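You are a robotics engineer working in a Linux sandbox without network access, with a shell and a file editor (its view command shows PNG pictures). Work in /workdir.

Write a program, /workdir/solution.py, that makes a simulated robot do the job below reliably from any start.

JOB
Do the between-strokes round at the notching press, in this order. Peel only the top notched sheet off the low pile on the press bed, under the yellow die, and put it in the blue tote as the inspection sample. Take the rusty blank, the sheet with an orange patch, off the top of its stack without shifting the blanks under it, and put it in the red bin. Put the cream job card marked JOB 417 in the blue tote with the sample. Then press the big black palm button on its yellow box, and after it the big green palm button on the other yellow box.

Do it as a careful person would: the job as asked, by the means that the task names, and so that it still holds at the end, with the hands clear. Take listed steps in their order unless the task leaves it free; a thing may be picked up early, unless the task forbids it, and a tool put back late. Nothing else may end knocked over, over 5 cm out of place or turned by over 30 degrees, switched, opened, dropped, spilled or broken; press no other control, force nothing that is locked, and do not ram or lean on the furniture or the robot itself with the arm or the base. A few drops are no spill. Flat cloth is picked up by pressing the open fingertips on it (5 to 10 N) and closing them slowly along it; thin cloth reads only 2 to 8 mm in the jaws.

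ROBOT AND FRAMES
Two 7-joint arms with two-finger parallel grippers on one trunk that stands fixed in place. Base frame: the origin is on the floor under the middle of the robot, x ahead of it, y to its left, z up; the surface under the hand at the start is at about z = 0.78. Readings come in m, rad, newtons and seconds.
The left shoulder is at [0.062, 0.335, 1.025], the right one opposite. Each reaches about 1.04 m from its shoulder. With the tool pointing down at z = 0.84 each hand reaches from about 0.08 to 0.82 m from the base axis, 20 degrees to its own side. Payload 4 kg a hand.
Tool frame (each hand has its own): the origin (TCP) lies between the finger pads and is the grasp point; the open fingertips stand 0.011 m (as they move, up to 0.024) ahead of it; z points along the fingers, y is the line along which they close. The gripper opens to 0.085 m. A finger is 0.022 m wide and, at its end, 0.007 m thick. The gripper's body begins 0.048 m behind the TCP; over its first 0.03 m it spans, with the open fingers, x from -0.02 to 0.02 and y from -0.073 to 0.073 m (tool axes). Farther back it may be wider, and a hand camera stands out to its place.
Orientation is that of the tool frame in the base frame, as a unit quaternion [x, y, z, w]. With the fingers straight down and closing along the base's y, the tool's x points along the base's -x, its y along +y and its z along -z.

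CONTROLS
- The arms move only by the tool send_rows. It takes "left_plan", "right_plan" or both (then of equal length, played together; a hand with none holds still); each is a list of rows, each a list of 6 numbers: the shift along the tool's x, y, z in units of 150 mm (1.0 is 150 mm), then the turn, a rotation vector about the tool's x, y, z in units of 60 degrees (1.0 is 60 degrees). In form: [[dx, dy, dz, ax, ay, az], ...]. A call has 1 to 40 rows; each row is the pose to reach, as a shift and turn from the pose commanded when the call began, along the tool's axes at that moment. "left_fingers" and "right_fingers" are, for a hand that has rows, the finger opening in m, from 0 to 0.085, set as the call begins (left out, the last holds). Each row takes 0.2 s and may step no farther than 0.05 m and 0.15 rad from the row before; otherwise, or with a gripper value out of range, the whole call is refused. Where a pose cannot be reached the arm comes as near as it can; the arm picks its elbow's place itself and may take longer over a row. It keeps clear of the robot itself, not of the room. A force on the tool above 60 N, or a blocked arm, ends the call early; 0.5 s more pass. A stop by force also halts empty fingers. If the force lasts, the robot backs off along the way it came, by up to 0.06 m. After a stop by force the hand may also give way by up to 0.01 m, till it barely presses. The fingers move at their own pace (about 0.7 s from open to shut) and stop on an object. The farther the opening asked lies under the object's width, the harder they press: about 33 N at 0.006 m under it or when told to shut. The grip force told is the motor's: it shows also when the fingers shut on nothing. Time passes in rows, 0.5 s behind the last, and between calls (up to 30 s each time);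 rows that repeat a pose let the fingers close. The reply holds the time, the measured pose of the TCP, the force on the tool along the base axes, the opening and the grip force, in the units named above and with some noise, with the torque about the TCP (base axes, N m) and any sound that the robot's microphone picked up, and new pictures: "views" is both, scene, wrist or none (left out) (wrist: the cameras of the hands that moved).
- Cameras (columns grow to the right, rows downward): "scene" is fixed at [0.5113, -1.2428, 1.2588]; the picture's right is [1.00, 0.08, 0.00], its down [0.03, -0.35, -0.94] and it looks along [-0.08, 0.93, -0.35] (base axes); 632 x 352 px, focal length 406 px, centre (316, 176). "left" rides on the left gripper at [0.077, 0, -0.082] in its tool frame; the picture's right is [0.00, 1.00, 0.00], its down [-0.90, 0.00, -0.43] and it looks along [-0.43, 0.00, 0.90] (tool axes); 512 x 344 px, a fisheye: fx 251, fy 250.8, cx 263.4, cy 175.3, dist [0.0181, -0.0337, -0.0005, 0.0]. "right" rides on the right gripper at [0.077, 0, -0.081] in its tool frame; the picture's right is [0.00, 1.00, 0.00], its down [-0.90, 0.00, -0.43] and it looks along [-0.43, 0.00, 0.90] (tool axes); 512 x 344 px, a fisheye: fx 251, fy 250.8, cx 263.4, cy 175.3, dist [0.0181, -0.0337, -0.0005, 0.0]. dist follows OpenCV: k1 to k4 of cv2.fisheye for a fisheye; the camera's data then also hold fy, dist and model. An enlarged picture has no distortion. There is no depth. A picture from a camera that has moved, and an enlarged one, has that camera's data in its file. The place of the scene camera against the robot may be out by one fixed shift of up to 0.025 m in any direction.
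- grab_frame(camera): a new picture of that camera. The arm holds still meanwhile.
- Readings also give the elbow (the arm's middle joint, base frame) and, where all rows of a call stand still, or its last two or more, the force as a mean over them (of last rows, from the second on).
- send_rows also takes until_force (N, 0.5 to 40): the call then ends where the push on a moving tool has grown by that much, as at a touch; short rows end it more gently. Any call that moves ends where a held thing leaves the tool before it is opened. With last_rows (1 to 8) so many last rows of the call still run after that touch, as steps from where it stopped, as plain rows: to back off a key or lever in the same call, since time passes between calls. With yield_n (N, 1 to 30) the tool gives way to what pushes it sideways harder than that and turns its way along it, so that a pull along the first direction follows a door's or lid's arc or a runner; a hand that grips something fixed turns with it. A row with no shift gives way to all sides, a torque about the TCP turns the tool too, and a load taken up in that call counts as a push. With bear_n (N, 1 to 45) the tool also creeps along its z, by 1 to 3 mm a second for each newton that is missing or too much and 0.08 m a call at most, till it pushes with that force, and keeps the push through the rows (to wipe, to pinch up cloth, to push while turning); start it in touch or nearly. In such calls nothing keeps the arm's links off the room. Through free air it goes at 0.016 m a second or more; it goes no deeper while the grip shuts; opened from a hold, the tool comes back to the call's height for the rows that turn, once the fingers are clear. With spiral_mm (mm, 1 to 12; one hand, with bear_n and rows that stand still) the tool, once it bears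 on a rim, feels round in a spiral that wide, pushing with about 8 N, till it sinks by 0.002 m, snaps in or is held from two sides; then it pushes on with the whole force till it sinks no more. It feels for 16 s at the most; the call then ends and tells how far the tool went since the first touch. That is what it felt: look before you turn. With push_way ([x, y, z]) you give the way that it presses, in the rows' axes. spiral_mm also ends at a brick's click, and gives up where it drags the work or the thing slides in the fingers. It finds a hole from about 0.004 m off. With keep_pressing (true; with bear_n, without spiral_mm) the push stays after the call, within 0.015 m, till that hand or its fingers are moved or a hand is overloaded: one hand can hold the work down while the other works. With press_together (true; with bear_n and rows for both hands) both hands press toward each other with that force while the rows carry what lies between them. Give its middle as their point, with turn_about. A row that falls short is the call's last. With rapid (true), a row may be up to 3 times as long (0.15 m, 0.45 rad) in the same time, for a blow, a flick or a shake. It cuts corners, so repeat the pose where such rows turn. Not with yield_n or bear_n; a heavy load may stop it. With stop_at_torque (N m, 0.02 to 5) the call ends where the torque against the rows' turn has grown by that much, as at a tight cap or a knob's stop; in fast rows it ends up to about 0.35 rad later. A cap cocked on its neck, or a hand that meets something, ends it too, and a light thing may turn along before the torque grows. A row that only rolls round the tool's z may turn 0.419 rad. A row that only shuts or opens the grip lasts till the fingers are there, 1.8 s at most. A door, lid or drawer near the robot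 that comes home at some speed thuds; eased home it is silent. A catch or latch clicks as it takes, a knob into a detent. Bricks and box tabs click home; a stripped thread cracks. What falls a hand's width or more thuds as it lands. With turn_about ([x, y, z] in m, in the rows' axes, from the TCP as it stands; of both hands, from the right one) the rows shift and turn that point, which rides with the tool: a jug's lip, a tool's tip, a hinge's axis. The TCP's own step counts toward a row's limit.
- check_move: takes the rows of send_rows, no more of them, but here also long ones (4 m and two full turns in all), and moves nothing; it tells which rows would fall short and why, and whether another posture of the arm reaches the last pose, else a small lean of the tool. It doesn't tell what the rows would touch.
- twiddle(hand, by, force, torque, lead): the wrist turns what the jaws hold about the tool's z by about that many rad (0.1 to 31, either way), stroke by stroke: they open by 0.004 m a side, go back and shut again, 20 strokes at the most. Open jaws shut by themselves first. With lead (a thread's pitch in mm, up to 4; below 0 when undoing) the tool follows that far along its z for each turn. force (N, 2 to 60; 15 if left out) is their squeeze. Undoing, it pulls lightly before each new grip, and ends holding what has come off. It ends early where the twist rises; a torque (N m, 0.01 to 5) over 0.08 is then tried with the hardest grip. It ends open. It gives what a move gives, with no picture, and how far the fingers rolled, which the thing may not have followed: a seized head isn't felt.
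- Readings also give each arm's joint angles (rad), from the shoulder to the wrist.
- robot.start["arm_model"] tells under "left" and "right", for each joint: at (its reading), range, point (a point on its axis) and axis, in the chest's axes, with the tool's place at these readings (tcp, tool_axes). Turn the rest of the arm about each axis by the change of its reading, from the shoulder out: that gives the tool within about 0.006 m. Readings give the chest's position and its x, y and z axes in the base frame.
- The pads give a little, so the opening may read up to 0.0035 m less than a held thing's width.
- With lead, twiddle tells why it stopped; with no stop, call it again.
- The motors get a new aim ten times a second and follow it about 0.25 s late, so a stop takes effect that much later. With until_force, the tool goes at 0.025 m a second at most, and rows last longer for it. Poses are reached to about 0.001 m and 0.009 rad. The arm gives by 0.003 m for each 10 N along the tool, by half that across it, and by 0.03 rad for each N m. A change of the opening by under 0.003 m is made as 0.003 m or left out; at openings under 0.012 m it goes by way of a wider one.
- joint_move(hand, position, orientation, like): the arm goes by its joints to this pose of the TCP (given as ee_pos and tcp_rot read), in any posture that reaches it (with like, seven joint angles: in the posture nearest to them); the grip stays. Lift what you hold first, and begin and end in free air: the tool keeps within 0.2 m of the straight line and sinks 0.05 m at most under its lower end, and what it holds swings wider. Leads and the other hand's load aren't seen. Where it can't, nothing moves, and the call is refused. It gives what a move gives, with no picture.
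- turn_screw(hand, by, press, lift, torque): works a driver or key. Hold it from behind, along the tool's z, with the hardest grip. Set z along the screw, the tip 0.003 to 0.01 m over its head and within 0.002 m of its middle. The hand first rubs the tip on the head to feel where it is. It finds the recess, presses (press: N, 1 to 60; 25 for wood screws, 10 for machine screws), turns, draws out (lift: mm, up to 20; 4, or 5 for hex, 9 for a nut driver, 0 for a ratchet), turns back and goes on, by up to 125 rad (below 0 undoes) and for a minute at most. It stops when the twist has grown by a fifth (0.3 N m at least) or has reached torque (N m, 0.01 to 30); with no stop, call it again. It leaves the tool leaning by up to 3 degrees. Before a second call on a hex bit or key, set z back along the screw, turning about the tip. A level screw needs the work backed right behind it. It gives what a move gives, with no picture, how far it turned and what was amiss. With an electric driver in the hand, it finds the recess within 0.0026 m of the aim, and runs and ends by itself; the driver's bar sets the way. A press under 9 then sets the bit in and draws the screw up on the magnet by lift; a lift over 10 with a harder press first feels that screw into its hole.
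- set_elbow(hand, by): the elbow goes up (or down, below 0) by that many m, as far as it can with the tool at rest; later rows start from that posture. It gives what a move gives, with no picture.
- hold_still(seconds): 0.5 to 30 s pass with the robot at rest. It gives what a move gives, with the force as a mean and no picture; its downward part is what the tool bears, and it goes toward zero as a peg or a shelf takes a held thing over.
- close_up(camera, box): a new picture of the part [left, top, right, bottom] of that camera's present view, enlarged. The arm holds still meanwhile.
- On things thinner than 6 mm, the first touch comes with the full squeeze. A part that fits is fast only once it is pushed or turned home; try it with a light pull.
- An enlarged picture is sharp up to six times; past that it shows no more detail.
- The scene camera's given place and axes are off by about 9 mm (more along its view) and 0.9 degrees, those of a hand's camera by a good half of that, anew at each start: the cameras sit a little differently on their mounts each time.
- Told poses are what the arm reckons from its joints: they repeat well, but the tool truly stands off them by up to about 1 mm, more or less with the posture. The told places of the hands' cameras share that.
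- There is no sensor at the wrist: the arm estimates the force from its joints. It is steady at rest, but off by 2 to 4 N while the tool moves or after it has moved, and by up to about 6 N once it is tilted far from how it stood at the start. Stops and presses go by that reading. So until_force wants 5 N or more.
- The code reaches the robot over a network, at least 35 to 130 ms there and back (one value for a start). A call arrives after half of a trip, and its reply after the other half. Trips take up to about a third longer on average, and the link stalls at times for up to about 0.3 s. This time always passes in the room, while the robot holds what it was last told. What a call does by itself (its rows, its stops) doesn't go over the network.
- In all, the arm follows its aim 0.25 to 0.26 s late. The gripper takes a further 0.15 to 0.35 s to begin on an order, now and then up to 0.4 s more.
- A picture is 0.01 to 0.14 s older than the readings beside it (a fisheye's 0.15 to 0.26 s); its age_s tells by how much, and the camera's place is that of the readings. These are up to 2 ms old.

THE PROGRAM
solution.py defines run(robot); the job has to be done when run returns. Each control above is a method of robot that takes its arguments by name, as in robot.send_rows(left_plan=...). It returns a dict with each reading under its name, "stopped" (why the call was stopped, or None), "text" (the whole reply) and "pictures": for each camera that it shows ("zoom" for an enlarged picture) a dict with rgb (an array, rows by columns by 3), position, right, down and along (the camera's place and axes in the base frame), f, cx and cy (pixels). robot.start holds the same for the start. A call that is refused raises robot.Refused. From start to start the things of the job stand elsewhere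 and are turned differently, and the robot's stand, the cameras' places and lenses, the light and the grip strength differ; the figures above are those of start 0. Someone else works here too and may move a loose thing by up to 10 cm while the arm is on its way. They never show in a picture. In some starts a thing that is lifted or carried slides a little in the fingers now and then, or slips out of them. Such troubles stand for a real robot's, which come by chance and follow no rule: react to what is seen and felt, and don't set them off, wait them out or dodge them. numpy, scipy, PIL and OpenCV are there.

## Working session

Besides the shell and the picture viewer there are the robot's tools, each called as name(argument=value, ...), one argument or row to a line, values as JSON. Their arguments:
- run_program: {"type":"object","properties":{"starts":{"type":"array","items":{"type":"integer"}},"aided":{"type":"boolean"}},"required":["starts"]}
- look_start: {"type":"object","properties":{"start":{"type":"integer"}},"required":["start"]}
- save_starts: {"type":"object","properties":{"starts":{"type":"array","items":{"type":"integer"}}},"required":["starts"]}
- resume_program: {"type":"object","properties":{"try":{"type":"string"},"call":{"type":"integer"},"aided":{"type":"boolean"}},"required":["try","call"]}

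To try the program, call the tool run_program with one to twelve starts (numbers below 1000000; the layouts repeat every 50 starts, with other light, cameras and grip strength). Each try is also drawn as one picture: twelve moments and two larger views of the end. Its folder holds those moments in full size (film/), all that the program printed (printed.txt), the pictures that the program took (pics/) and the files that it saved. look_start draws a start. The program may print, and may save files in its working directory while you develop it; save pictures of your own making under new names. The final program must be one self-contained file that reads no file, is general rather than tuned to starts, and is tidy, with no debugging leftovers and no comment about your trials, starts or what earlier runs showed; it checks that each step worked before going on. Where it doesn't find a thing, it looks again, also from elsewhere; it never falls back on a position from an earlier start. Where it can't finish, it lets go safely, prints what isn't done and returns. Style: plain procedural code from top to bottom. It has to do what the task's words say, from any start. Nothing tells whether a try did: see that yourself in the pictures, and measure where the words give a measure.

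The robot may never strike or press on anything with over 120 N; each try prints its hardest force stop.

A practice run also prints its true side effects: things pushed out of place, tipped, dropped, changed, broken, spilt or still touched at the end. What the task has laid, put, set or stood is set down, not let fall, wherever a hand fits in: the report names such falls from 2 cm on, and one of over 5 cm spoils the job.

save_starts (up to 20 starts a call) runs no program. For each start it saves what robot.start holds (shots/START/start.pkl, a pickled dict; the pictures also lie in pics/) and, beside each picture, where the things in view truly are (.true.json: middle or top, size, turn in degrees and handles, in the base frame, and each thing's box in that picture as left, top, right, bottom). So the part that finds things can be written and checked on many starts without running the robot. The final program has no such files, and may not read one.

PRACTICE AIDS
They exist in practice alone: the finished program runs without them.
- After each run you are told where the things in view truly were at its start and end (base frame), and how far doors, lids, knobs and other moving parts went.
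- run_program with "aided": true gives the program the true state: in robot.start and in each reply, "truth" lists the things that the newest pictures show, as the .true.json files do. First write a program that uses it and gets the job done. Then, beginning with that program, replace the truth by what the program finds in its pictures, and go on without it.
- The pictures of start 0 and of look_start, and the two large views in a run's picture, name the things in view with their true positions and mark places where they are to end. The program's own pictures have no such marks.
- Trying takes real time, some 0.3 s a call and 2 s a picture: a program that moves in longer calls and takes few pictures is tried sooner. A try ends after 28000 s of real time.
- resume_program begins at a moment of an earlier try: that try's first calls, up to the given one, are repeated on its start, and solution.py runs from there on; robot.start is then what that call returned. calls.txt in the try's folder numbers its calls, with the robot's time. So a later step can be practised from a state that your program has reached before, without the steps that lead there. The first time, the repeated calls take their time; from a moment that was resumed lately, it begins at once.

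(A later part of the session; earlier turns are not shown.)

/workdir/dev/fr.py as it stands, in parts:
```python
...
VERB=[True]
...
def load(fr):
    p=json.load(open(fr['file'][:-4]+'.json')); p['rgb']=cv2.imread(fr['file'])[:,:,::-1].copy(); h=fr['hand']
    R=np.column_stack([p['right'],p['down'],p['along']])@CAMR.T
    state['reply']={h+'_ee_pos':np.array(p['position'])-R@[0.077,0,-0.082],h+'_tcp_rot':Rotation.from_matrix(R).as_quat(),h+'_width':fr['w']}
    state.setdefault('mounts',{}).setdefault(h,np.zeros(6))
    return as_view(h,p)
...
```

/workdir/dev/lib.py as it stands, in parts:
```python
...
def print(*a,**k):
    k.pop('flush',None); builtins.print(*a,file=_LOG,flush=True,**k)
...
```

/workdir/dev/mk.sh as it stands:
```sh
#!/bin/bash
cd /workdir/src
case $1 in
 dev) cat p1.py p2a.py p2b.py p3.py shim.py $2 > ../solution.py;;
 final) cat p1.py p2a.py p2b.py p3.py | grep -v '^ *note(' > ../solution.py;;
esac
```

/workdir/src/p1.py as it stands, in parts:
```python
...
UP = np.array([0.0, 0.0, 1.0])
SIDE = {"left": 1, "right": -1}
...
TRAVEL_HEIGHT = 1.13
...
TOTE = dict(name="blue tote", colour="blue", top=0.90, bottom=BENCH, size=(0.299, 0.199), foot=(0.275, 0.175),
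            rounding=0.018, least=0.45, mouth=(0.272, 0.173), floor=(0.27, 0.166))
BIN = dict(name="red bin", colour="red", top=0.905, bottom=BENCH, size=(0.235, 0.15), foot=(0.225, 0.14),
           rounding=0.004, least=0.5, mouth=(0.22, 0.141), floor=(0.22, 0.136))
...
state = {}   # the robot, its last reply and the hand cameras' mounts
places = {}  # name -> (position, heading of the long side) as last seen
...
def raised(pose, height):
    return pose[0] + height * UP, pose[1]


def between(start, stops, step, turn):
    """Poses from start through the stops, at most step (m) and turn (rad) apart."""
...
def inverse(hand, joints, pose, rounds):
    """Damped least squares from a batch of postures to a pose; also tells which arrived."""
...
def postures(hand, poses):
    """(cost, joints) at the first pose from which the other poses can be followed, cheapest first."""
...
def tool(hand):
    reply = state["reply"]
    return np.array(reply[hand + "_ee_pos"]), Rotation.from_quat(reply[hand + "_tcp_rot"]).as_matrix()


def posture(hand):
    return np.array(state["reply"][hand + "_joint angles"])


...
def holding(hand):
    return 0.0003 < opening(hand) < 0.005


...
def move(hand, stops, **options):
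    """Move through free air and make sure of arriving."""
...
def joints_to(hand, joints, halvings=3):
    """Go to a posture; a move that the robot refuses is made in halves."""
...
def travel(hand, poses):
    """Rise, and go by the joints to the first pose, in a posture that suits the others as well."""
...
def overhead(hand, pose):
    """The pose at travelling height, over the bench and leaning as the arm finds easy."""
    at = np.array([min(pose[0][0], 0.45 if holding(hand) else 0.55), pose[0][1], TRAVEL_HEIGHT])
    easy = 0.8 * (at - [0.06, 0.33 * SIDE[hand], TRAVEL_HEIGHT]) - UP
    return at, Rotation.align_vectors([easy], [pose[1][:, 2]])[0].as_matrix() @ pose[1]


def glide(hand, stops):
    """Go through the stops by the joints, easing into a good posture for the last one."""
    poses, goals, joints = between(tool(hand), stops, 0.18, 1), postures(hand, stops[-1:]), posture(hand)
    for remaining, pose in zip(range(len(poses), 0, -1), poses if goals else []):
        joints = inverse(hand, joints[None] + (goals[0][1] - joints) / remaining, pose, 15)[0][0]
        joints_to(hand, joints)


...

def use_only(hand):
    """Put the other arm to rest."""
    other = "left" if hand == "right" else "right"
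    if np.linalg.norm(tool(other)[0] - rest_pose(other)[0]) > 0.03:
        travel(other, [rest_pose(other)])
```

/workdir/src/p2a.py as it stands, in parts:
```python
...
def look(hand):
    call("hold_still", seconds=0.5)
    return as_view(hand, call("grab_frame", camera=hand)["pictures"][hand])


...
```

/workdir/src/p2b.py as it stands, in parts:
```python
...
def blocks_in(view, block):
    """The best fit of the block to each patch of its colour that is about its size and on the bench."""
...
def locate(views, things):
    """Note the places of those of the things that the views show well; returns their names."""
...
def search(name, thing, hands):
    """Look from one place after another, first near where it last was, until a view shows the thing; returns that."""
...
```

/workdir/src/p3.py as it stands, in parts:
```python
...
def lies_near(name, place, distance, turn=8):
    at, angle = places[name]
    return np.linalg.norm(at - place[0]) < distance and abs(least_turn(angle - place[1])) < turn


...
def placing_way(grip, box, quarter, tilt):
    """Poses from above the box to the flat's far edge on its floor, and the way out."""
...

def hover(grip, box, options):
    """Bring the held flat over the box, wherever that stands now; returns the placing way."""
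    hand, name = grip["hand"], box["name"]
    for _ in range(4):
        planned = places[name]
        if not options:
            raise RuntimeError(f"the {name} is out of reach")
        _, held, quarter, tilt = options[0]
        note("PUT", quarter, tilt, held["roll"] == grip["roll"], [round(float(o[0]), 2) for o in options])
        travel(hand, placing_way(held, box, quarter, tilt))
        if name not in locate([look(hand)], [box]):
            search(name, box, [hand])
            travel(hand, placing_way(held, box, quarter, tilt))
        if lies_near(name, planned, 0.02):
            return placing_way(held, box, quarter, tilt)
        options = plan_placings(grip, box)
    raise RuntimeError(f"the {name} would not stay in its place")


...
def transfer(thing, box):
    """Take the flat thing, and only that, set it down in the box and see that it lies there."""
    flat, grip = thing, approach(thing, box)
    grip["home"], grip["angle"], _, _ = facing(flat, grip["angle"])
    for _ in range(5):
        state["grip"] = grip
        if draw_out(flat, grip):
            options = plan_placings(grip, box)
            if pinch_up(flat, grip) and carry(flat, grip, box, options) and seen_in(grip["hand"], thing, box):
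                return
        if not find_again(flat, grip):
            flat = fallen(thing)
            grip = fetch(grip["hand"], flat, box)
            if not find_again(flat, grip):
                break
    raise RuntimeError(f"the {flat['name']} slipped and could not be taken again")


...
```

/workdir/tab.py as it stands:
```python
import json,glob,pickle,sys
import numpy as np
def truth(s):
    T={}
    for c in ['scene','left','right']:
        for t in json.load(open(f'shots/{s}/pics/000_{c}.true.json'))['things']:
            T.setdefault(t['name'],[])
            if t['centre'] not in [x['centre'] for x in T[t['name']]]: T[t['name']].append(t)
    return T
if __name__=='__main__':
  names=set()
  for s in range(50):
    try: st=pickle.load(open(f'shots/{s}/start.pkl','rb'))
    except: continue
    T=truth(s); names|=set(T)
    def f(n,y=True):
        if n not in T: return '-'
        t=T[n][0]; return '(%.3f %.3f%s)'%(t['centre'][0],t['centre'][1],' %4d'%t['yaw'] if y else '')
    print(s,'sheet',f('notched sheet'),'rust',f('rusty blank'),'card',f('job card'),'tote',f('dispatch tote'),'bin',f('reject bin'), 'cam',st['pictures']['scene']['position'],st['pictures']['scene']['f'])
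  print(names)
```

```bash
cd /workdir; cat src/p2a.py; python3 - <<'E'
import glob,re,collections
cnt=collections.Counter()
for f in sorted(glob.glob('runs/*/log.txt')):
    n=int(f.split('/')[1][:3])
    if n<66: continue
    L=open(f).read().split('\n')
    for i,l in enumerate(L):
        if l.startswith('PUT'):
            s=False; hand=None
            for m in L[i+1:]:
                if 'joint_move' in m and 'REFUSED' not in m and not hand: hand=m.split()[2]
                if 'look_from<search' in m: s=True
                if 'set_down' in m or m.startswith('PUT') or m.startswith('TROUBLE'): break
            cnt[hand,l.split()[2],s]+=1
            if s: print(f,l[:14],hand)
print(sorted(cnt.items(),key=str))
E
```

```text
# ---------------------------------------------------------------- cameras

def project(view, points):
    """Pixels of base-frame points in a hand camera's fisheye picture."""
    x, y, z = np.moveaxis((points - view["at"]) @ view["axes"], -1, 0)
    radius = np.hypot(x, y) + 1e-9
    angle = np.minimum(np.arctan2(radius, z), 1.4)
    scale = angle * np.polyval([*view["dist"][::-1], 1], angle ** 2) / radius
    return np.stack([view["cx"] + view["f"] * x * scale, view["cy"] + view["fy"] * y * scale], -1) - 0.5


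def on_level(view, pixels, height):
    """Points where the rays through these pixels meet a level plane."""
    offset = (pixels + 0.5 - [view["cx"], view["cy"]]) / [view["f"], view["fy"]]
    angle = bent = np.linalg.norm(offset, axis=-1, keepdims=True) + 1e-9
    for _ in range(8):
        angle = bent / np.polyval([*view["dist"][::-1], 1], angle ** 2)
    rays = np.concatenate([offset / bent * np.sin(angle), np.cos(angle)], -1) @ view["axes"].T
    return view["at"] + rays * (height - view["at"][2]) / np.minimum(rays[..., 2:], -0.05)


def sample(view, image, points):
    """Values of an image at a two-dimensional array of base-frame points."""
    return cv2.remap(image, project(view, points).astype(np.float32), None, cv2.INTER_LINEAR)


def remounted(view, mount):
    """The view with its camera shifted and turned on its mount."""
    at, axes = view["told"]
    return dict(view, at=at + axes @ mount[:3], axes=axes @ Rotation.from_rotvec(mount[3:]).as_matrix())


def white_balanced(rgb):
    """The picture without its colour cast, judged by its grayish pixels."""
    grayish = rgb[(np.ptp(rgb, axis=2) < 0.3 * rgb.max(axis=2)) & (rgb.min(axis=2) > 30) & (rgb.max(axis=2) < 245)]
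    cast = np.median(grayish / grayish.mean(axis=1, keepdims=True), axis=0) if len(grayish) else 1
    return np.minimum(rgb / cast, 255)


def as_view(hand, picture):
    """A picture with its camera's place, and a mask of what the lens and the fingers leave clear."""
    told = np.array(picture["position"]), np.column_stack([picture[axis] for axis in ("right", "down", "along")])
    view = remounted(dict(picture, told=told), state["mounts"][hand])
    view["raw"] = np.asarray(picture["rgb"], np.float32)
    view["rgb"] = white_balanced(view["raw"])
    clear = np.zeros(view["rgb"].shape[:2], np.uint8)
    cv2.circle(clear, (round(view["cx"]), round(view["cy"])), round(0.98 * view["f"]), 1, -1)
    at, rotation = tool(hand)
    for *ball, radius in hand_balls(opening(hand))[11:]:
        centre = at + rotation @ ball
        size = view["f"] * (radius + 0.005) / np.linalg.norm(centre - view["at"])
        cv2.circle(clear, project(view, centre).round().astype(int), round(size), 0, -1)
    view["clear"] = cv2.erode(clear, np.ones((5, 5)), borderValue=0).astype(np.float32)
    return view


def look(hand):
    call("hold_still", seconds=0.5)
    return as_view(hand, call("grab_frame", camera=hand)["pictures"][hand])


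def level_grid(centre, angle, size, step):
    """Points of a level rectangle; rows run along the heading, columns to its left."""
    along, across = [np.arange(-side / 2, side / 2, step) for side in size]
    return centre + along[:, None, None] * heading(angle) + across[None, :, None] * heading(angle + 90)


def summit(before, peak, after):
    """Where a parabola through three neighbouring values peaks, in steps from the middle one."""
    return np.clip(0.5 * (before - after) / min(before - 2 * peak + after, -1e-9), -1, 1)


# ---------------------------------------------------------------- calibrating the hand cameras

def bench_grid(hand):
    return level_grid(np.array([0.42, 0.35 * SIDE[hand], BENCH]), 0, (0.6, 1.1), 0.0015)


def bench_pattern(view, grid):
    """The mottling of the bare bench at these points, and where it can be seen."""
    rgb = sample(view, view["rgb"], grid)
    gray = np.log(rgb.mean(axis=2) + 8)
    bare = (rgb.max(axis=2) < 170) & (np.ptp(rgb, axis=2) < 0.25 * rgb.max(axis=2) + 10)
    bare &= (sample(view, view["clear"], grid) > 0.99) & (np.linalg.norm(grid - view["at"], axis=2) < 0.62)
    bare = cv2.erode(bare.astype(np.float32), np.ones((9, 9)))
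    smooth = cv2.GaussianBlur(gray * bare, (0, 0), 6) / (cv2.GaussianBlur(bare, (0, 0), 6) + 1e-6)
    return np.clip(cv2.GaussianBlur(gray, (0, 0), 1) - smooth, -0.1, 0.1) * bare, bare


def bare_spot(hand, views):
    """The middle of the widest stretch of bare bench on this hand's side."""
    grid = bench_grid(hand)
    bare = cv2.GaussianBlur(np.max([bench_pattern(view, grid)[1] for view in views], axis=0)
                            * (np.abs(grid[..., 0] - 0.43) < 0.16), (0, 0), 50)
    handy = (np.abs(grid[..., 0] - 0.43) < 0.03) & (np.abs(grid[..., 1] * SIDE[hand] - 0.42) < 0.28)
    return grid.reshape(-1, 3)[np.argmax(bare * handy)]


def bench_matches(views, grid):
    """For each pair of views, the pairs of pixels at which both show the same spot of the bench."""
    half, reach = 16, 12
    edge, matches = half + reach, []
    patterns = [(view, *bench_pattern(view, grid)) for view in views]
    for (one, first, first_bare), (other, second, second_bare) in itertools.combinations(patterns, 2):
        shared = cv2.blur(first_bare * second_bare, (2 * half, 2 * half)) > 0.75
        spots = []
        for i, j in np.argwhere(shared[edge:-edge:16, edge:-edge:16]) * 16 + edge:
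            score = cv2.matchTemplate(second[i - edge:i + edge + 1, j - edge:j + edge + 1],
                                      first[i - half:i + half + 1, j - half:j + half + 1], cv2.TM_CCOEFF_NORMED)
            a, b = np.unravel_index(score.argmax(), score.shape)
            if score[a, b] > 0.55 and 0 < min(a, b) and max(a, b) < 2 * reach:
                shift = [a - reach + summit(*score[a - 1:a + 2, b]), b - reach + summit(*score[a, b - 1:b + 2]), 0]
                spots.append([grid[i, j], grid[i, j] + 0.0015 * np.array(shift)])
        spots = np.reshape(spots, (-1, 2, 3))
        matches.append((one, project(one, spots[:, 0]), other, project(other, spots[:, 1])))
    return matches


def calibrate(hand, views):
    """Find the camera's true seat, with which its views of the bench agree; tells at how many spots they do."""
    mount = state["mounts"][hand]
    for tolerances in ((0.004, 0.001), (0.0007,)):
        matches = bench_matches([remounted(view, mount) for view in views], bench_grid(hand))

        def gaps(trial):
            apart = [on_level(remounted(one, trial), first, BENCH) - on_level(remounted(other, trial), second, BENCH)
                     for one, first, other, second in matches]
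            return np.r_[np.concatenate(apart)[:, :2].ravel(), trial * [0.1, 0.1, 0.1, 0.05, 0.05, 0.05]]

        for tolerance in tolerances:
            fit = least_squares(gaps, mount, loss="cauchy", f_scale=tolerance, x_scale=0.005, ftol=1e-5)
            mount = fit.x
    state["mounts"][hand] = mount
    note("MOUNT", hand, 1000 * mount[:3], np.degrees(mount[3:]), np.sum(np.hypot(*fit.fun[:-6].reshape(-1, 2).T) < 0.001), len(fit.fun) // 2)
    return np.sum(np.hypot(*fit.fun[:-6].reshape(-1, 2).T) < 0.001)


runs/067_start313/log.txt PUT 1 62 True  r
runs/067_start313/log.txt PUT 3 70 True  l
runs/067_start341/log.txt PUT 1 62 True  r
runs/073_start322/log.txt PUT 3 70 True  r
runs/074_start141/log.txt PUT 1 66 True  r
runs/074_start191/log.txt PUT 1 66 True  r
runs/074_start291/log.txt PUT 1 66 True  r
runs/074_start41/log.txt PUT 1 66 True  r
runs/074_start91/log.txt PUT 1 66 True  r
runs/075_start341/log.txt PUT 1 66 True  r
runs/076_start241/log.txt PUT 1 66 True  r
runs/077_start191/log.txt PUT 1 66 True  r
runs/077_start241/log.txt PUT 1 66 True  r
runs/077_start341/log.txt PUT 1 66 True  r
runs/077_start391/log.txt PUT 1 66 True  r
runs/078_start356/log.txt PUT 3 70 True  l
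runs/078_start357/log.txt PUT 3 78 True  l
runs/081_start1056/log.txt PUT 3 70 True  l
runs/081_start1058/log.txt PUT 3 70 True  l
runs/084_start151/log.txt PUT 1 70 False l
runs/084_start176/log.txt PUT 1 70 True  l
runs/084_start186/log.txt PUT 1 70 True  l
runs/085_start166/log.txt PUT 3 78 True  l
runs/085_start187/log.txt PUT 1 70 True  l
runs/089_start1091/log.txt PUT 1 66 True  r
runs/091_start357/log.txt PUT 1 62 True  r
runs/091_start357/log.txt PUT 3 78 True  l
runs/092_start141/log.txt PUT 1 66 True  r
runs/092_start357/log.txt PUT 1 62 True  r
runs/092_start357/log.txt PUT 3 78 True  l
runs/093_start332/log.txt PUT 3 78 True  l
runs/093_start357/log.txt PUT 3 78 True  l
[(('l', '62', False), 1), (('l', '70', False), 30), (('l', '70', True), 8), (('l', '78', False), 9), (('l', '78', True), 6), (('r', '42', False), 6), (('r', '50', False), 4), (('r', '54', False), 3), (('r', '62', False), 57), (('r', '62', True), 4), (('r', '66', True), 13), (('r', '70', False), 10), (('r', '70', True), 1), (('r', '74', False), 1), (('r', '78', False), 2)]
```

```bash
cd /workdir; grep -n -A22 "PUT 3 78" runs/093_start332/log.txt | cut -c1-200; ls runs/093_start332/pics | sed -n 20,50p; cat dev/mont.py; cat dev/lib.py | head -60
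```

```text
153:PUT 3 78 True [2.23, 2.47, 2.78, 2.98, 3.09, 3.13, 3.89, 4.09]
154-118 265.6 l joint_move joints_to<travel<hover [0.384  0.1418 1.1704] F [-1.2  0.6 -2.6] w 0.0007 36.2 [ 0.58  0.05 -0.05  1.42  0.13  1.54 -2.38] 
155-      HELD rusty blank [ 0.035 -0.     0.045]
156-120 266.7 l grab_frame look<hover<carry [0.3842 0.1423 1.1704] F [-1.1  0.8 -2.8] w 0.0007 36.4  
157-      HELD rusty blank [ 0.036 -0.     0.045]
158-      TRUE rusty blank [0.385, 0.179, 1.126] -79.0 tilt 80
159-121 272.9 l joint_move joints_to<look_from<search [0.3205 0.1771 1.1703] F [ 0.   0.4 -2. ] w 0.0007 37.0 [ 0.56 -0.13 -0.05  1.59  0.09  1.54 -0.62] 
160-      HELD rusty blank [0.036 0.    0.045]
161-123 273.9 l grab_frame look<look_from<search [0.3206 0.177  1.1702] F [ 0.   0.4 -1.9] w 0.0007 36.0  
162-      HELD rusty blank [0.036 0.001 0.045]
163-      TRUE rusty blank [0.364, 0.176, 1.132] -180.0 tilt 90
164-QUALITY red bin 0.8581915807122841
165-      ERR red bin [-1.1  1.2] 0.1
166-124 277.2 l joint_move joints_to<travel<hover [0.3396 0.1673 1.1721] F [-1.5  2.3 -0.9] w 0.0 35.5 [ 0.51 -0.05 -0.09  1.51  0.08  1.58 -1.16] the held thing left the tool heard: thud
167-TROUBLE the left arm was stopped on its way (stopped (left hand): the held thing left the tool; the commanded pose is now the measured one)
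168-126 278.3 l grab_frame look<seen_in<transfer [0.3396 0.1674 1.172 ] F [-1.4  2.3 -0.9] w 0.0 34.8  
169-      TRUE reject bin [0.362, 0.179, 0.843] 9.0 tilt 0
170-      TRUE rusty blank [0.538, 0.211, 0.841] -117.0 tilt 148
171-127 280.6 l joint_move joints_to<travel<seen_in [0.3672 0.1812 1.1045] F [-1.9  0.5 -0.2] w 0.0 35.4 [ 0.61 -0.14 -0.01  1.86  0.22  1.15 -0.69] 
172-129 281.7 l grab_frame look<seen_in<transfer [0.3672 0.1812 1.1046] F [-1.9  0.5 -0.3] w 0.0 34.9  
173-130 283.6 l send_rows  send<move<rise [0.3675 0.1811 1.1307] F [-1.7  0.3  0.9] w 0.0 34.9 [ 0.57 -0.14  0.1   1.75  0.02  1.25 -0.45] 
174-131 285.5 l joint_move joints_to<travel<seen_in [0.3667 0.1813 1.1048] F [-0.3 -0.3 -0.2] w 0.0 35.0 [ 0.4   0.18  0.02  1.48 -0.07  1.64 -0.39] 
175-133 286.6 l grab_frame look<seen_in<transfer [0.3665 0.1811 1.1051] F [-0.2 -0.3 -0.2] w 0.0 35.7  
030_left.png
038_right.json
038_right.png
042_right.json
042_right.png
047_right.json
047_right.png
050_right.json
050_right.png
054_right.json
054_right.png
058_right.json
058_right.png
061_right.json
061_right.png
067_right.json
067_right.png
070_right.json
070_right.png
080_right.json
080_right.png
096_right.json
096_right.png
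105_right.json
105_right.png
109_left.json
109_left.png
114_left.json
114_left.png
123_left.json
123_left.png
import sys,cv2,numpy as np,glob,os
out=sys.argv[1]; cols=int(sys.argv[2]); w=int(sys.argv[3]); fs=sys.argv[4:]
ims=[]
for f in fs:
    i=cv2.imread(f); h=int(w*0.66); s=min(w/i.shape[1],h/i.shape[0]); i=cv2.resize(i,None,fx=s,fy=s,interpolation=cv2.INTER_AREA if s<1 else cv2.INTER_CUBIC)
    c=np.zeros((h,w,3),np.uint8); c[:min(h,i.shape[0]),:min(w,i.shape[1])]=i[:h,:w]
    cv2.putText(c,'/'.join(f.split('/')[-3::2])[:-4],(3,14),0,0.45,(0,255,255),1); ims.append(c)
while len(ims)%cols: ims.append(np.zeros_like(ims[0]))
cv2.imwrite(out,np.vstack([np.hstack(ims[i:i+cols]) for i in range(0,len(ims),cols)]))
import numpy as np, cv2, pickle
from scipy.spatial.transform import Rotation as Rot
np.set_printoptions(precision=4, suppress=True, linewidth=150)
S = {}
def unit(v):
    v=np.asarray(v,float); return v/np.linalg.norm(v)
def frame(z, y):
    z=unit(z); y=np.asarray(y,float); y=unit(y-z*(y@z)); return np.column_stack([np.cross(y,z),y,z])
def rot(axis,deg): return Rot.from_rotvec(unit(axis)*np.radians(deg)).as_matrix()
DOWN=frame([0,0,-1],[0,1,0])
def init(robot):
    S['robot']=robot; S['r']=robot.start
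def pose(h):
    r=S['r']; return np.array(r[h+'_ee_pos']), Rot.from_quat(r[h+'_tcp_rot']).as_matrix()
def force(h): return np.array(S['r'][h+'_wrist_force'])
def rows_for(p0,R0,way,step,turn):
    rows=[]; p,R=p0,R0
    for q,Q in way:
        q=np.asarray(q,float); Q=R if Q is None else Q
        rv=Rot.from_matrix(R.T@Q).as_rotvec()
        n=max(1,int(np.ceil(max(np.linalg.norm(q-p)/step,np.linalg.norm(rv)/turn))))
        for i in range(1,n+1):
            rows.append((p+(q-p)*i/n, R@Rot.from_rotvec(rv*i/n).as_matrix()))
        p,R=q,Q
    return rows
def rel(p0,R0,poses):
    return [[float(x) for x in list(R0.T@(p-p0)/0.15)+list(Rot.from_matrix(R0.T@R).as_rotvec()/np.radians(60))] for p,R in poses]
def go(h,way,step=0.04,turn=0.12,fingers=None,hold=0,**kw):
    p0,R0=pose(h); poses=rows_for(p0,R0,way,step,turn); poses+= [poses[-1]]*hold
    while poses:
        p0,R0=pose(h)
        n=0
        while n<min(40,len(poses)) and np.linalg.norm(Rot.from_matrix(R0.T@poses[n][1]).as_rotvec())<2.6: n+=1
        a={h+'_plan':rel(p0,R0,poses[:n])}; a.update(kw)
        if fingers is not None: a[h+'_fingers']=float(fingers)
        S['r']=r=S['robot'].send_rows(**a); poses=poses[n:]
        if r['stopped']: break
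    p,R=pose(h)
    print('go',h,'t=%.1f'%r['clock'],p,'err %.1fmm'%(1000*np.linalg.norm(p-np.array(way[-1][0]))),'F',force(h),'w',r[h+'_width'],r[h+'_grip_force'],'stop',r['stopped'],flush=True)
    return r
def grab(c):
    r=S['robot'].grab_frame(camera=c); S['last']=r; return r['pictures'][c]
def zoom(c,box):
    r=S['robot'].close_up(camera=c,box=[int(b) for b in box]); S['last']=r; return r['pictures']['zoom']
def project(pic,P):
    P=np.atleast_2d(P)-np.array(pic['position'])
    x,y,z=P@np.array(pic['right']),P@np.array(pic['down']),P@np.array(pic['along'])
    if pic.get('model')=='fisheye':
        r=np.hypot(x,y)+1e-12; t=np.arctan2(r,z); k=pic['dist']
        d=t*(1+k[0]*t**2+k[1]*t**4+k[2]*t**6+k[3]*t**8)/r
        return np.column_stack([pic['cx']+pic['f']*x*d,pic['cy']+pic['fy']*y*d])
    return np.column_stack([pic['cx']+pic['f']*x/z,pic['cy']+pic.get('fy',pic['f'])*y/z])
def zoom_at(c,pic,P,half):
    u,v=project(pic,P)[0]; H,W=np.array(pic['rgb']).shape[:2]; hv=half*H/W
    u=np.clip(u,half,W-half); v=np.clip(v,hv,H-hv)
    return zoom(c,[u-half,v-hv,u+half,v+hv])
def thing(name,r=None):
    r=r or S['robot'].start
    t=r['truth']; t=t['things'] if isinstance(t,dict) else t
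    return [x for x in t if x['name']==name]
```

```bash
cd /workdir; ls runs/093_start332/pics | grep png | sed -n 24,34p; ls runs/093_start357/pics | grep png | tail -6; cat runs/093_start332/calls.txt | sed -n 116,128p; python3 dev/mont.py /tmp/m.png 2 640 runs/093_start332/pics/123_left.png runs/093_start332/pics/126_left.png runs/093_start332/pics/129_left.png runs/093_start332/pics/132_left.png 2>&1 | tail -1
```

```text
114_left.png
123_left.png
132_left.png
147_left.png
150_left.png
154_left.png
157_left.png
161_left.png
167_left.png
169_left.png
173_left.png
109_left.png
112_left.png
121_left.png
136_left.png
140_left.png
149_left.png
116 260.3 s joint_move
117 262.5 s joint_move
118 265.6 s joint_move
119 266.7 s hold_still
120 266.7 s grab_frame
121 272.9 s joint_move
122 273.9 s hold_still
123 274.0 s grab_frame
124 277.2 s joint_move
125 278.3 s hold_still
126 278.3 s grab_frame
127 280.6 s joint_move
128 281.7 s hold_still
AttributeError: 'NoneType' object has no attribute 'shape'
```

```bash
cd /workdir; python3 dev/mont.py /tmp/m.png 2 640 runs/093_start332/pics/147_left.png runs/093_start332/pics/150_left.png runs/093_start332/pics/154_left.png runs/093_start357/pics/136_left.png
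```

```text
(no output)
```

View /tmp/m.png

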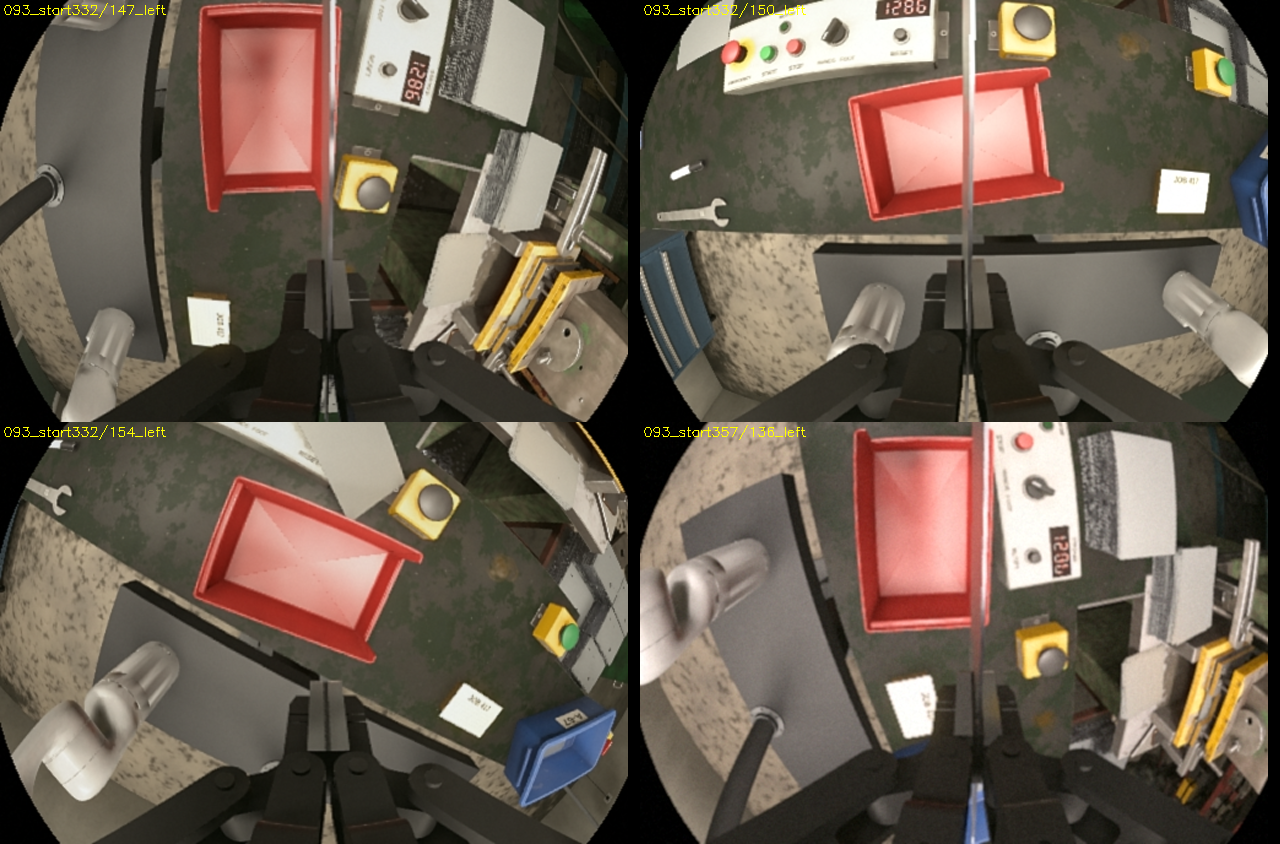

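```bash
cd /workdir; cat dev/offline.py | head -50; cat dev/e13.py | head -40; cat runs/093_start332/pics/147_left.json; ls runs/093_start332
```

```text
import sys,pickle,types,time
sys.path.insert(0,'/workdir')
from tab import truth
exec(''.join(open('/workdir/src/'+f).read() for f in ['p1.py','p2_truth.py','p3.py']))
note=lambda *a:None
for s in map(int,sys.argv[1:]) if sys.argv[1:] else range(50):
    st=pickle.load(open(f'/workdir/shots/{s}/start.pkl','rb')); state.update(robot=types.SimpleNamespace(start=st),reply=dict(st)); places.clear()
    for h in SIDE: state['reply'][h+'_joint angles']=postures(h,[rest_pose(h)])[0][1]
    T={'truth':[t for v in truth(s).values() for t in v]}
    for n in ["blue tote","red bin","black","green","job card","notched sheet","rusty blank"]: from_truth(n,T)
    if 'black' not in places: places['black']=(places['notched sheet'][0]+[-0.284,0.183,0.07],0)
    out=[]; t0=time.time()
    for flat,box in ((SHEET,TOTE),(BLANK,BIN),(CARD,TOTE)):
        o=plan_grips(flat,box,flat['hands'],flat['edges'],flat['slide'])
        if not o: out.append('NONE'); continue
        c,g,_=o[0]; p=plan_placings(g,box)[0]; c-=p[0]
        out.append('%s%4d p%d s%3d o%3d r%2d c%.1f>t%d f%d c%.1f'%(g['hand'][0],g['angle'],g['pitch'],g['skew'],g['offset']*1000,g['roll'],c,p[3],p[1]['roll']!=g['roll'],p[0]))
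    print('%2d'%s,' | '.join(out),'%.0fs'%(time.time()-t0),flush=True)
exec(open('/workdir/dev/fr.py').read())
import pickle
VERB[0]=False
D=pickle.load(open('/tmp/inbox.pkl','rb'))
# frames of unaided runs: the tote is located in the picture itself
X=[]
for d in sorted(glob.glob('/workdir/runs/062_*')):
    state['mounts']={h:np.zeros(6) for h in SIDE}; places.clear()
    for f in sorted(glob.glob(d+'/pics/*.png')):
        n=int(os.path.basename(f)[:3]); h=f.split('_')[-1][:-4]
        if n<85 or h=='scene': continue
        v=load(dict(file=f,hand=h,w=0.016))
        if v['at'][2]<1.1 or not locate([v],[TOTE]): continue
        at,angle=places[TOTE['name']]
        if np.linalg.norm((v['at']-at)[:2])>0.2: continue
        grid=level_grid(at*[1,1,0]+(BENCH+0.005)*UP,angle,TOTE['floor'],0.002)
        X.append(dict(run=d,file=f,who=['x','seen_in'],card=None,sheet=True,w=0.016,raw=sample(v,v['raw'],grid),rgb=sample(v,v['rgb'],grid),clear=sample(v,v['clear'],grid)>0.99))
pickle.dump(X,open('/tmp/inbox2.pkl','wb')); print(len(X))
{"position": [0.3556, 0.2158, 1.2511], "right": [0.9671, 0.1832, 0.1761], "down": [0.0929, -0.9002, 0.4255], "along": [0.2365, -0.3952, -0.8876], "f": 251.0, "cx": 263.4, "cy": 175.3, "fy": 250.8, "dist": [0.0181, -0.0337, -0.0005, 0.0], "model": "fisheye", "age_s": 0.164}calls.txt
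film
film.png
log.txt
pics
printed.txt
solution.py
truth.json
```

```bash
cd /workdir; cat dev/fr.py; cat > dev/hv.py <<'E'
exec(open('/workdir/dev/fr.py').read())
import re
VERB[0]=False
for d in sorted(glob.glob('/workdir/runs/*')):
    n=int(os.path.basename(d)[:3])
    if n<66 or not os.path.exists(d+'/truth.json'): continue
    T=json.load(open(d+'/truth.json')); log=open(d+'/log.txt').read()
    state['mounts']={h:np.zeros(6) for h in SIDE}; places.clear()
    for m in re.finditer(r'MOUNT (\w+) \[([^]]*)\] \[([^]]*)\]',log):
        state['mounts'][m[1]]=np.r_[np.array(m[2].split(),float)/1000,np.radians(np.array(m[3].split(),float))]
    grabs=[l for l in log.split('\n') if ' grab_frame ' in l]
    files=[f for f in sorted(glob.glob(d+'/pics/*.png')) if not os.path.basename(f).startswith('000')]
    if len(files)!=len(grabs): print(d,'mismatch',len(files),len(grabs)); continue
    for l,f in zip(grabs,files):
        if 'look<hover' not in l: continue
        h=f.split('_')[-1][:-4]; v=load(dict(file=f,hand=h,w=0.001))
        tr=[t for t in T[l.split()[0]]['truth'] if t['name'] in('dispatch tote','reject bin')]
        if not tr: continue
        t=min(tr,key=lambda t:np.linalg.norm((t['centre']-v['at'])[:2])); box=TOTE if 'tote' in t['name'] else BIN
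        fits=blocks_in(v,box)
        q,at,a=max(fits,key=lambda f:f[0]) if fits else (0,np.zeros(3),0)
        if q<box['least']+0.1: print(f[14:],box['name'],'q %.2f'%q,(1000*(at-t['centre'])[:2]).round(0),round((a-t['yaw']+45)%90-45,1),'off %.3f'%np.linalg.norm((t['centre']-v['at'])[:2]))
E
python3 dev/hv.py
```

```text
import sys,json,glob,re,types,time
import numpy as np,cv2
np.set_printoptions(precision=3,suppress=True,linewidth=200)
import os
SRC=[f for f in ['p1.py','p2a.py','p2b.py'] if os.path.exists('/workdir/src/'+f)]
exec(''.join(open('/workdir/src/'+f).read() for f in SRC))
VERB=[True]
def note(*a):
    if VERB[0]: print('   ',*a)
CAMR=np.column_stack([[0,1,0],[-0.9025,0,-0.4307],[-0.4307,0,0.9025]])
def frames(run):
    d='/workdir/runs/'+run
    T=json.load(open(d+'/truth.json')); keys=sorted(T,key=int)
    W={}
    for l in open(d+'/log.txt'):
        m=re.match(r' *(\d+) +[\d.]+ [lr] (grab_frame|close_up).* w (\S+)',l)
        if m: W[m[1]]=float(m[3])
    fs=[f for f in sorted(glob.glob(d+'/pics/*.png')) if '/000_' not in f]
    out=[]
    for f,k in [(d+'/pics/000_left.png',None),(d+'/pics/000_right.png',None)]+list(zip(fs,keys)):
        out.append(dict(file=f,hand=f.split('_')[-1][:-4],who=T[k]['who'] if k else ['survey'],truth=T[k]['truth'] if k else [],w=W.get(k,0.085)))
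    return out
def load(fr):
    p=json.load(open(fr['file'][:-4]+'.json')); p['rgb']=cv2.imread(fr['file'])[:,:,::-1].copy(); h=fr['hand']
    R=np.column_stack([p['right'],p['down'],p['along']])@CAMR.T
    state['reply']={h+'_ee_pos':np.array(p['position'])-R@[0.077,0,-0.082],h+'_tcp_rot':Rotation.from_matrix(R).as_quat(),h+'_width':fr['w']}
    state.setdefault('mounts',{}).setdefault(h,np.zeros(6))
    return as_view(h,p)
def mounts(run,fresh=False):
    f='/workdir/runs/'+run+'/mounts.json'
    state['mounts']={h:np.zeros(6) for h in SIDE}
    if os.path.exists(f) and not fresh:
        state['mounts']={h:np.array(v) for h,v in json.load(open(f)).items()}; return
    F=frames(run)
    for h in SIDE: calibrate(h,[load(x) for x in F if x['hand']==h and 'survey' in x['who']])
    json.dump({h:v.tolist() for h,v in state['mounts'].items()},open(f,'w'))
def runs(*pats): return [os.path.basename(os.path.dirname(d)) for p in pats for d in sorted(glob.glob('/workdir/runs/%s*/truth.json'%p))]
def top(truth,name):
    ts=[t for t in truth if t['name']==name]
    return max(ts,key=lambda t:t['centre'][2]) if ts else None
def save(f,im): cv2.imwrite(f,np.clip(im,0,255).astype(np.uint8)[:,:,::-1] if im.ndim==3 else np.clip(im,0,255).astype(np.uint8))
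def tile(ims,cols):
    h=max(i.shape[0] for i in ims); w=max(i.shape[1] for i in ims); out=np.zeros(((len(ims)+cols-1)//cols*h,cols*w,3),np.float32)
    for k,i in enumerate(ims): out[k//cols*h:k//cols*h+i.shape[0],k%cols*w:k%cols*w+i.shape[1]]=i
    return out
067_start313/pics/128_right.png blue tote q 0.40 [ 5. -0.] -0.7 off 0.076
067_start313/pics/185_left.png red bin q 0.44 [ 2. -1.] -0.1 off 0.113
067_start314/pics/157_left.png red bin q 0.60 [ 1. -1.] -0.7 off 0.110
067_start316/pics/184_left.png blue tote q 0.47 [ 1. -1.] -0.6 off 0.053
067_start319/pics/118_right.png blue tote q 0.50 [ 0. -2.] -0.6 off 0.077
067_start341/pics/121_right.png blue tote q 0.00 [-461.  138.] 0.0 off 0.014
067_start341/pics/177_left.png red bin q 0.59 [-1. -2.] 0.5 off 0.041
072_start313/pics/243_right.png blue tote q 0.45 [ 4. -3.] 0.1 off 0.093
072_start337/pics/211_right.png blue tote q 0.47 [2. 1.] 1.0 off 0.094
073_start322/pics/200_right.png blue tote q 0.25 [ 1. -2.] 0.1 off 0.092
073_start348/pics/320_right.png blue tote q 0.47 [1. 1.] -0.1 off 0.089
074_start141/pics/114_right.png blue tote q 0.00 [-461.  138.] 0.0 off 0.019
074_start191/pics/114_right.png blue tote q 0.00 [-461.  138.] 0.0 off 0.023
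074_start291/pics/114_right.png blue tote q 0.00 [-461.  138.] 0.0 off 0.018
074_start41/pics/104_right.png blue tote q 0.00 [-461.  138.] 0.0 off 0.025
074_start91/pics/104_right.png blue tote q 0.00 [-461.  138.] 0.0 off 0.017
075_start341/pics/192_right.png blue tote q 0.00 [-461.  138.] 0.0 off 0.031
076_start241/pics/125_right.png blue tote q 0.00 [-461.  138.] 0.0 off 0.026
077_start191/pics/192_right.png blue tote q 0.00 [-461.  138.] 0.0 off 0.022
077_start241/pics/248_right.png blue tote q 0.00 [-461.  138.] 0.0 off 0.026
077_start341/pics/126_right.png blue tote q 0.00 [-461.  138.] 0.0 off 0.030
077_start391/pics/106_right.png blue tote q 0.00 [-461.  138.] 0.0 off 0.026
078_start356/pics/157_left.png red bin q 0.10 [1. 1.] -0.4 off 0.037
078_start357/pics/166_left.png red bin q 0.35 [-0. -1.] 0.8 off 0.033
078_start383/pics/189_right.png blue tote q 0.46 [-3.  0.] -0.5 off 0.057
079_start231/pics/091_right.png blue tote q 0.49 [-2. -2.] 0.8 off 0.076
081_start1056/pics/151_left.png red bin q 0.45 [-2.  3.] -0.2 off 0.019
081_start1058/pics/158_left.png red bin q 0.41 [ 1. -0.] -0.6 off 0.115
082_start153/pics/172_right.png blue tote q 0.49 [ 1. -3.] -0.8 off 0.099
084_start151/pics/223_left.png red bin q 0.50 [-1. -2.] 0.2 off 0.085
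084_start176/pics/185_left.png red bin q 0.48 [-1.  3.] 0.7 off 0.084
084_start186/pics/198_left.png red bin q 0.50 [-1.  2.] 0.5 off 0.091
085_start166/pics/227_left.png red bin q 0.49 [ 2. -1.] 0.4 off 0.084
085_start187/pics/214_left.png red bin q 0.49 [-2.  1.] -0.1 off 0.081
089_start1091/pics/113_right.png blue tote q 0.00 [-461.  138.] 0.0 off 0.032
091_start357/pics/101_right.png blue tote q 0.42 [-9.  5.] -3.2 off 0.024
091_start357/pics/167_left.png red bin q 0.38 [-1. -1.] 0.8 off 0.035
092_start141/pics/115_right.png blue tote q 0.00 [-461.  138.] 0.0 off 0.019
092_start357/pics/099_right.png blue tote q 0.24 [-17.   7.] -3.4 off 0.031
092_start357/pics/147_left.png red bin q 0.36 [-1. -1.] 0.5 off 0.034
093_start319/pics/108_right.png blue tote q 0.54 [-0. -1.] -0.6 off 0.077
093_start332/pics/147_left.png red bin q 0.43 [-0.  0.] -0.2 off 0.033
093_start357/pics/136_left.png red bin q 0.32 [-0. -0.] 0.7 off 0.034
```

```bash
cd /workdir; python3 - <<'E'
s=open('src/p1.py').read()
old=s[s.index('def glide(hand, stops):'):s.index('def use_only(hand):')]
new='''def glide(hand, stops, goal):
    """Go through the stops by the joints, easing into the goal, which is a posture for the last stop."""
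    poses, joints = between(tool(hand), stops, 0.25, 1), posture(hand)
    for remaining, pose in zip(range(len(poses), 0, -1), poses):
        joints = inverse(hand, joints[None] + (goal - joints) / remaining, pose, 15)[0][0]
        joints_to(hand, joints)


def rise(hand, back=0):
    """Take the hand up to travelling height: first clear of its work, then over the bench."""
    now, (roll, bend) = tool(hand), posture(hand)[4:6]
    if now[0][2] < TRAVEL_HEIGHT - 0.02:
        clear = now[0] + back + 0.05 * UP, now[1]
        high = raised(clear, np.clip(TRAVEL_HEIGHT - clear[0][2], 0, 0.11))
        stops = [raised(now, 0.02), clear, high, overhead(hand, high)]
        # Rows that straighten the wrist may turn it over, and turning it back would swing a load far out.
        straightens = abs(bend) < 0.8 and bend * np.cos(roll) < 0.1
        goals = postures(hand, stops[-1:]) if straightens and holding(hand) else []
        move(hand, stops[:2] if goals else stops)
        if goals:
            glide(hand, stops[2:], goals[0][1])


'''
s=s.replace(old,new)
open('src/p1.py','w').write(s)
s=open('src/p3.py').read()
old='''        if name not in locate([look(hand)], [box]):
            search(name, box, [hand])
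            travel(hand, placing_way(held, box, quarter, tilt))
'''
new='''        if not shows(look(hand), box):
            search(name, box, [hand])
            travel(hand, placing_way(held, box, quarter, tilt))
'''
assert old in s
s=s.replace(old,new)
old='''def hover(grip, box, options):'''
new='''def shows(view, box):
    """Whether the view shows the box well, or enough of it to bear out where it was last seen."""
    return bool(locate([view], [box])) or any(quality > 0.2 and lies_near(box["name"], place, 0.007, 2)
                                              for quality, *place in blocks_in(view, box))


def hover(grip, box, options):'''
s=s.replace(old,new)
old='''    for _ in range(5):
        state["grip"] = grip'''
assert old in s
s=s.replace(old,old.replace('range(5)','range(8)'))
open('src/p3.py','w').write(s)
E
dev/mk.sh dev
```

```text
(no output)
```

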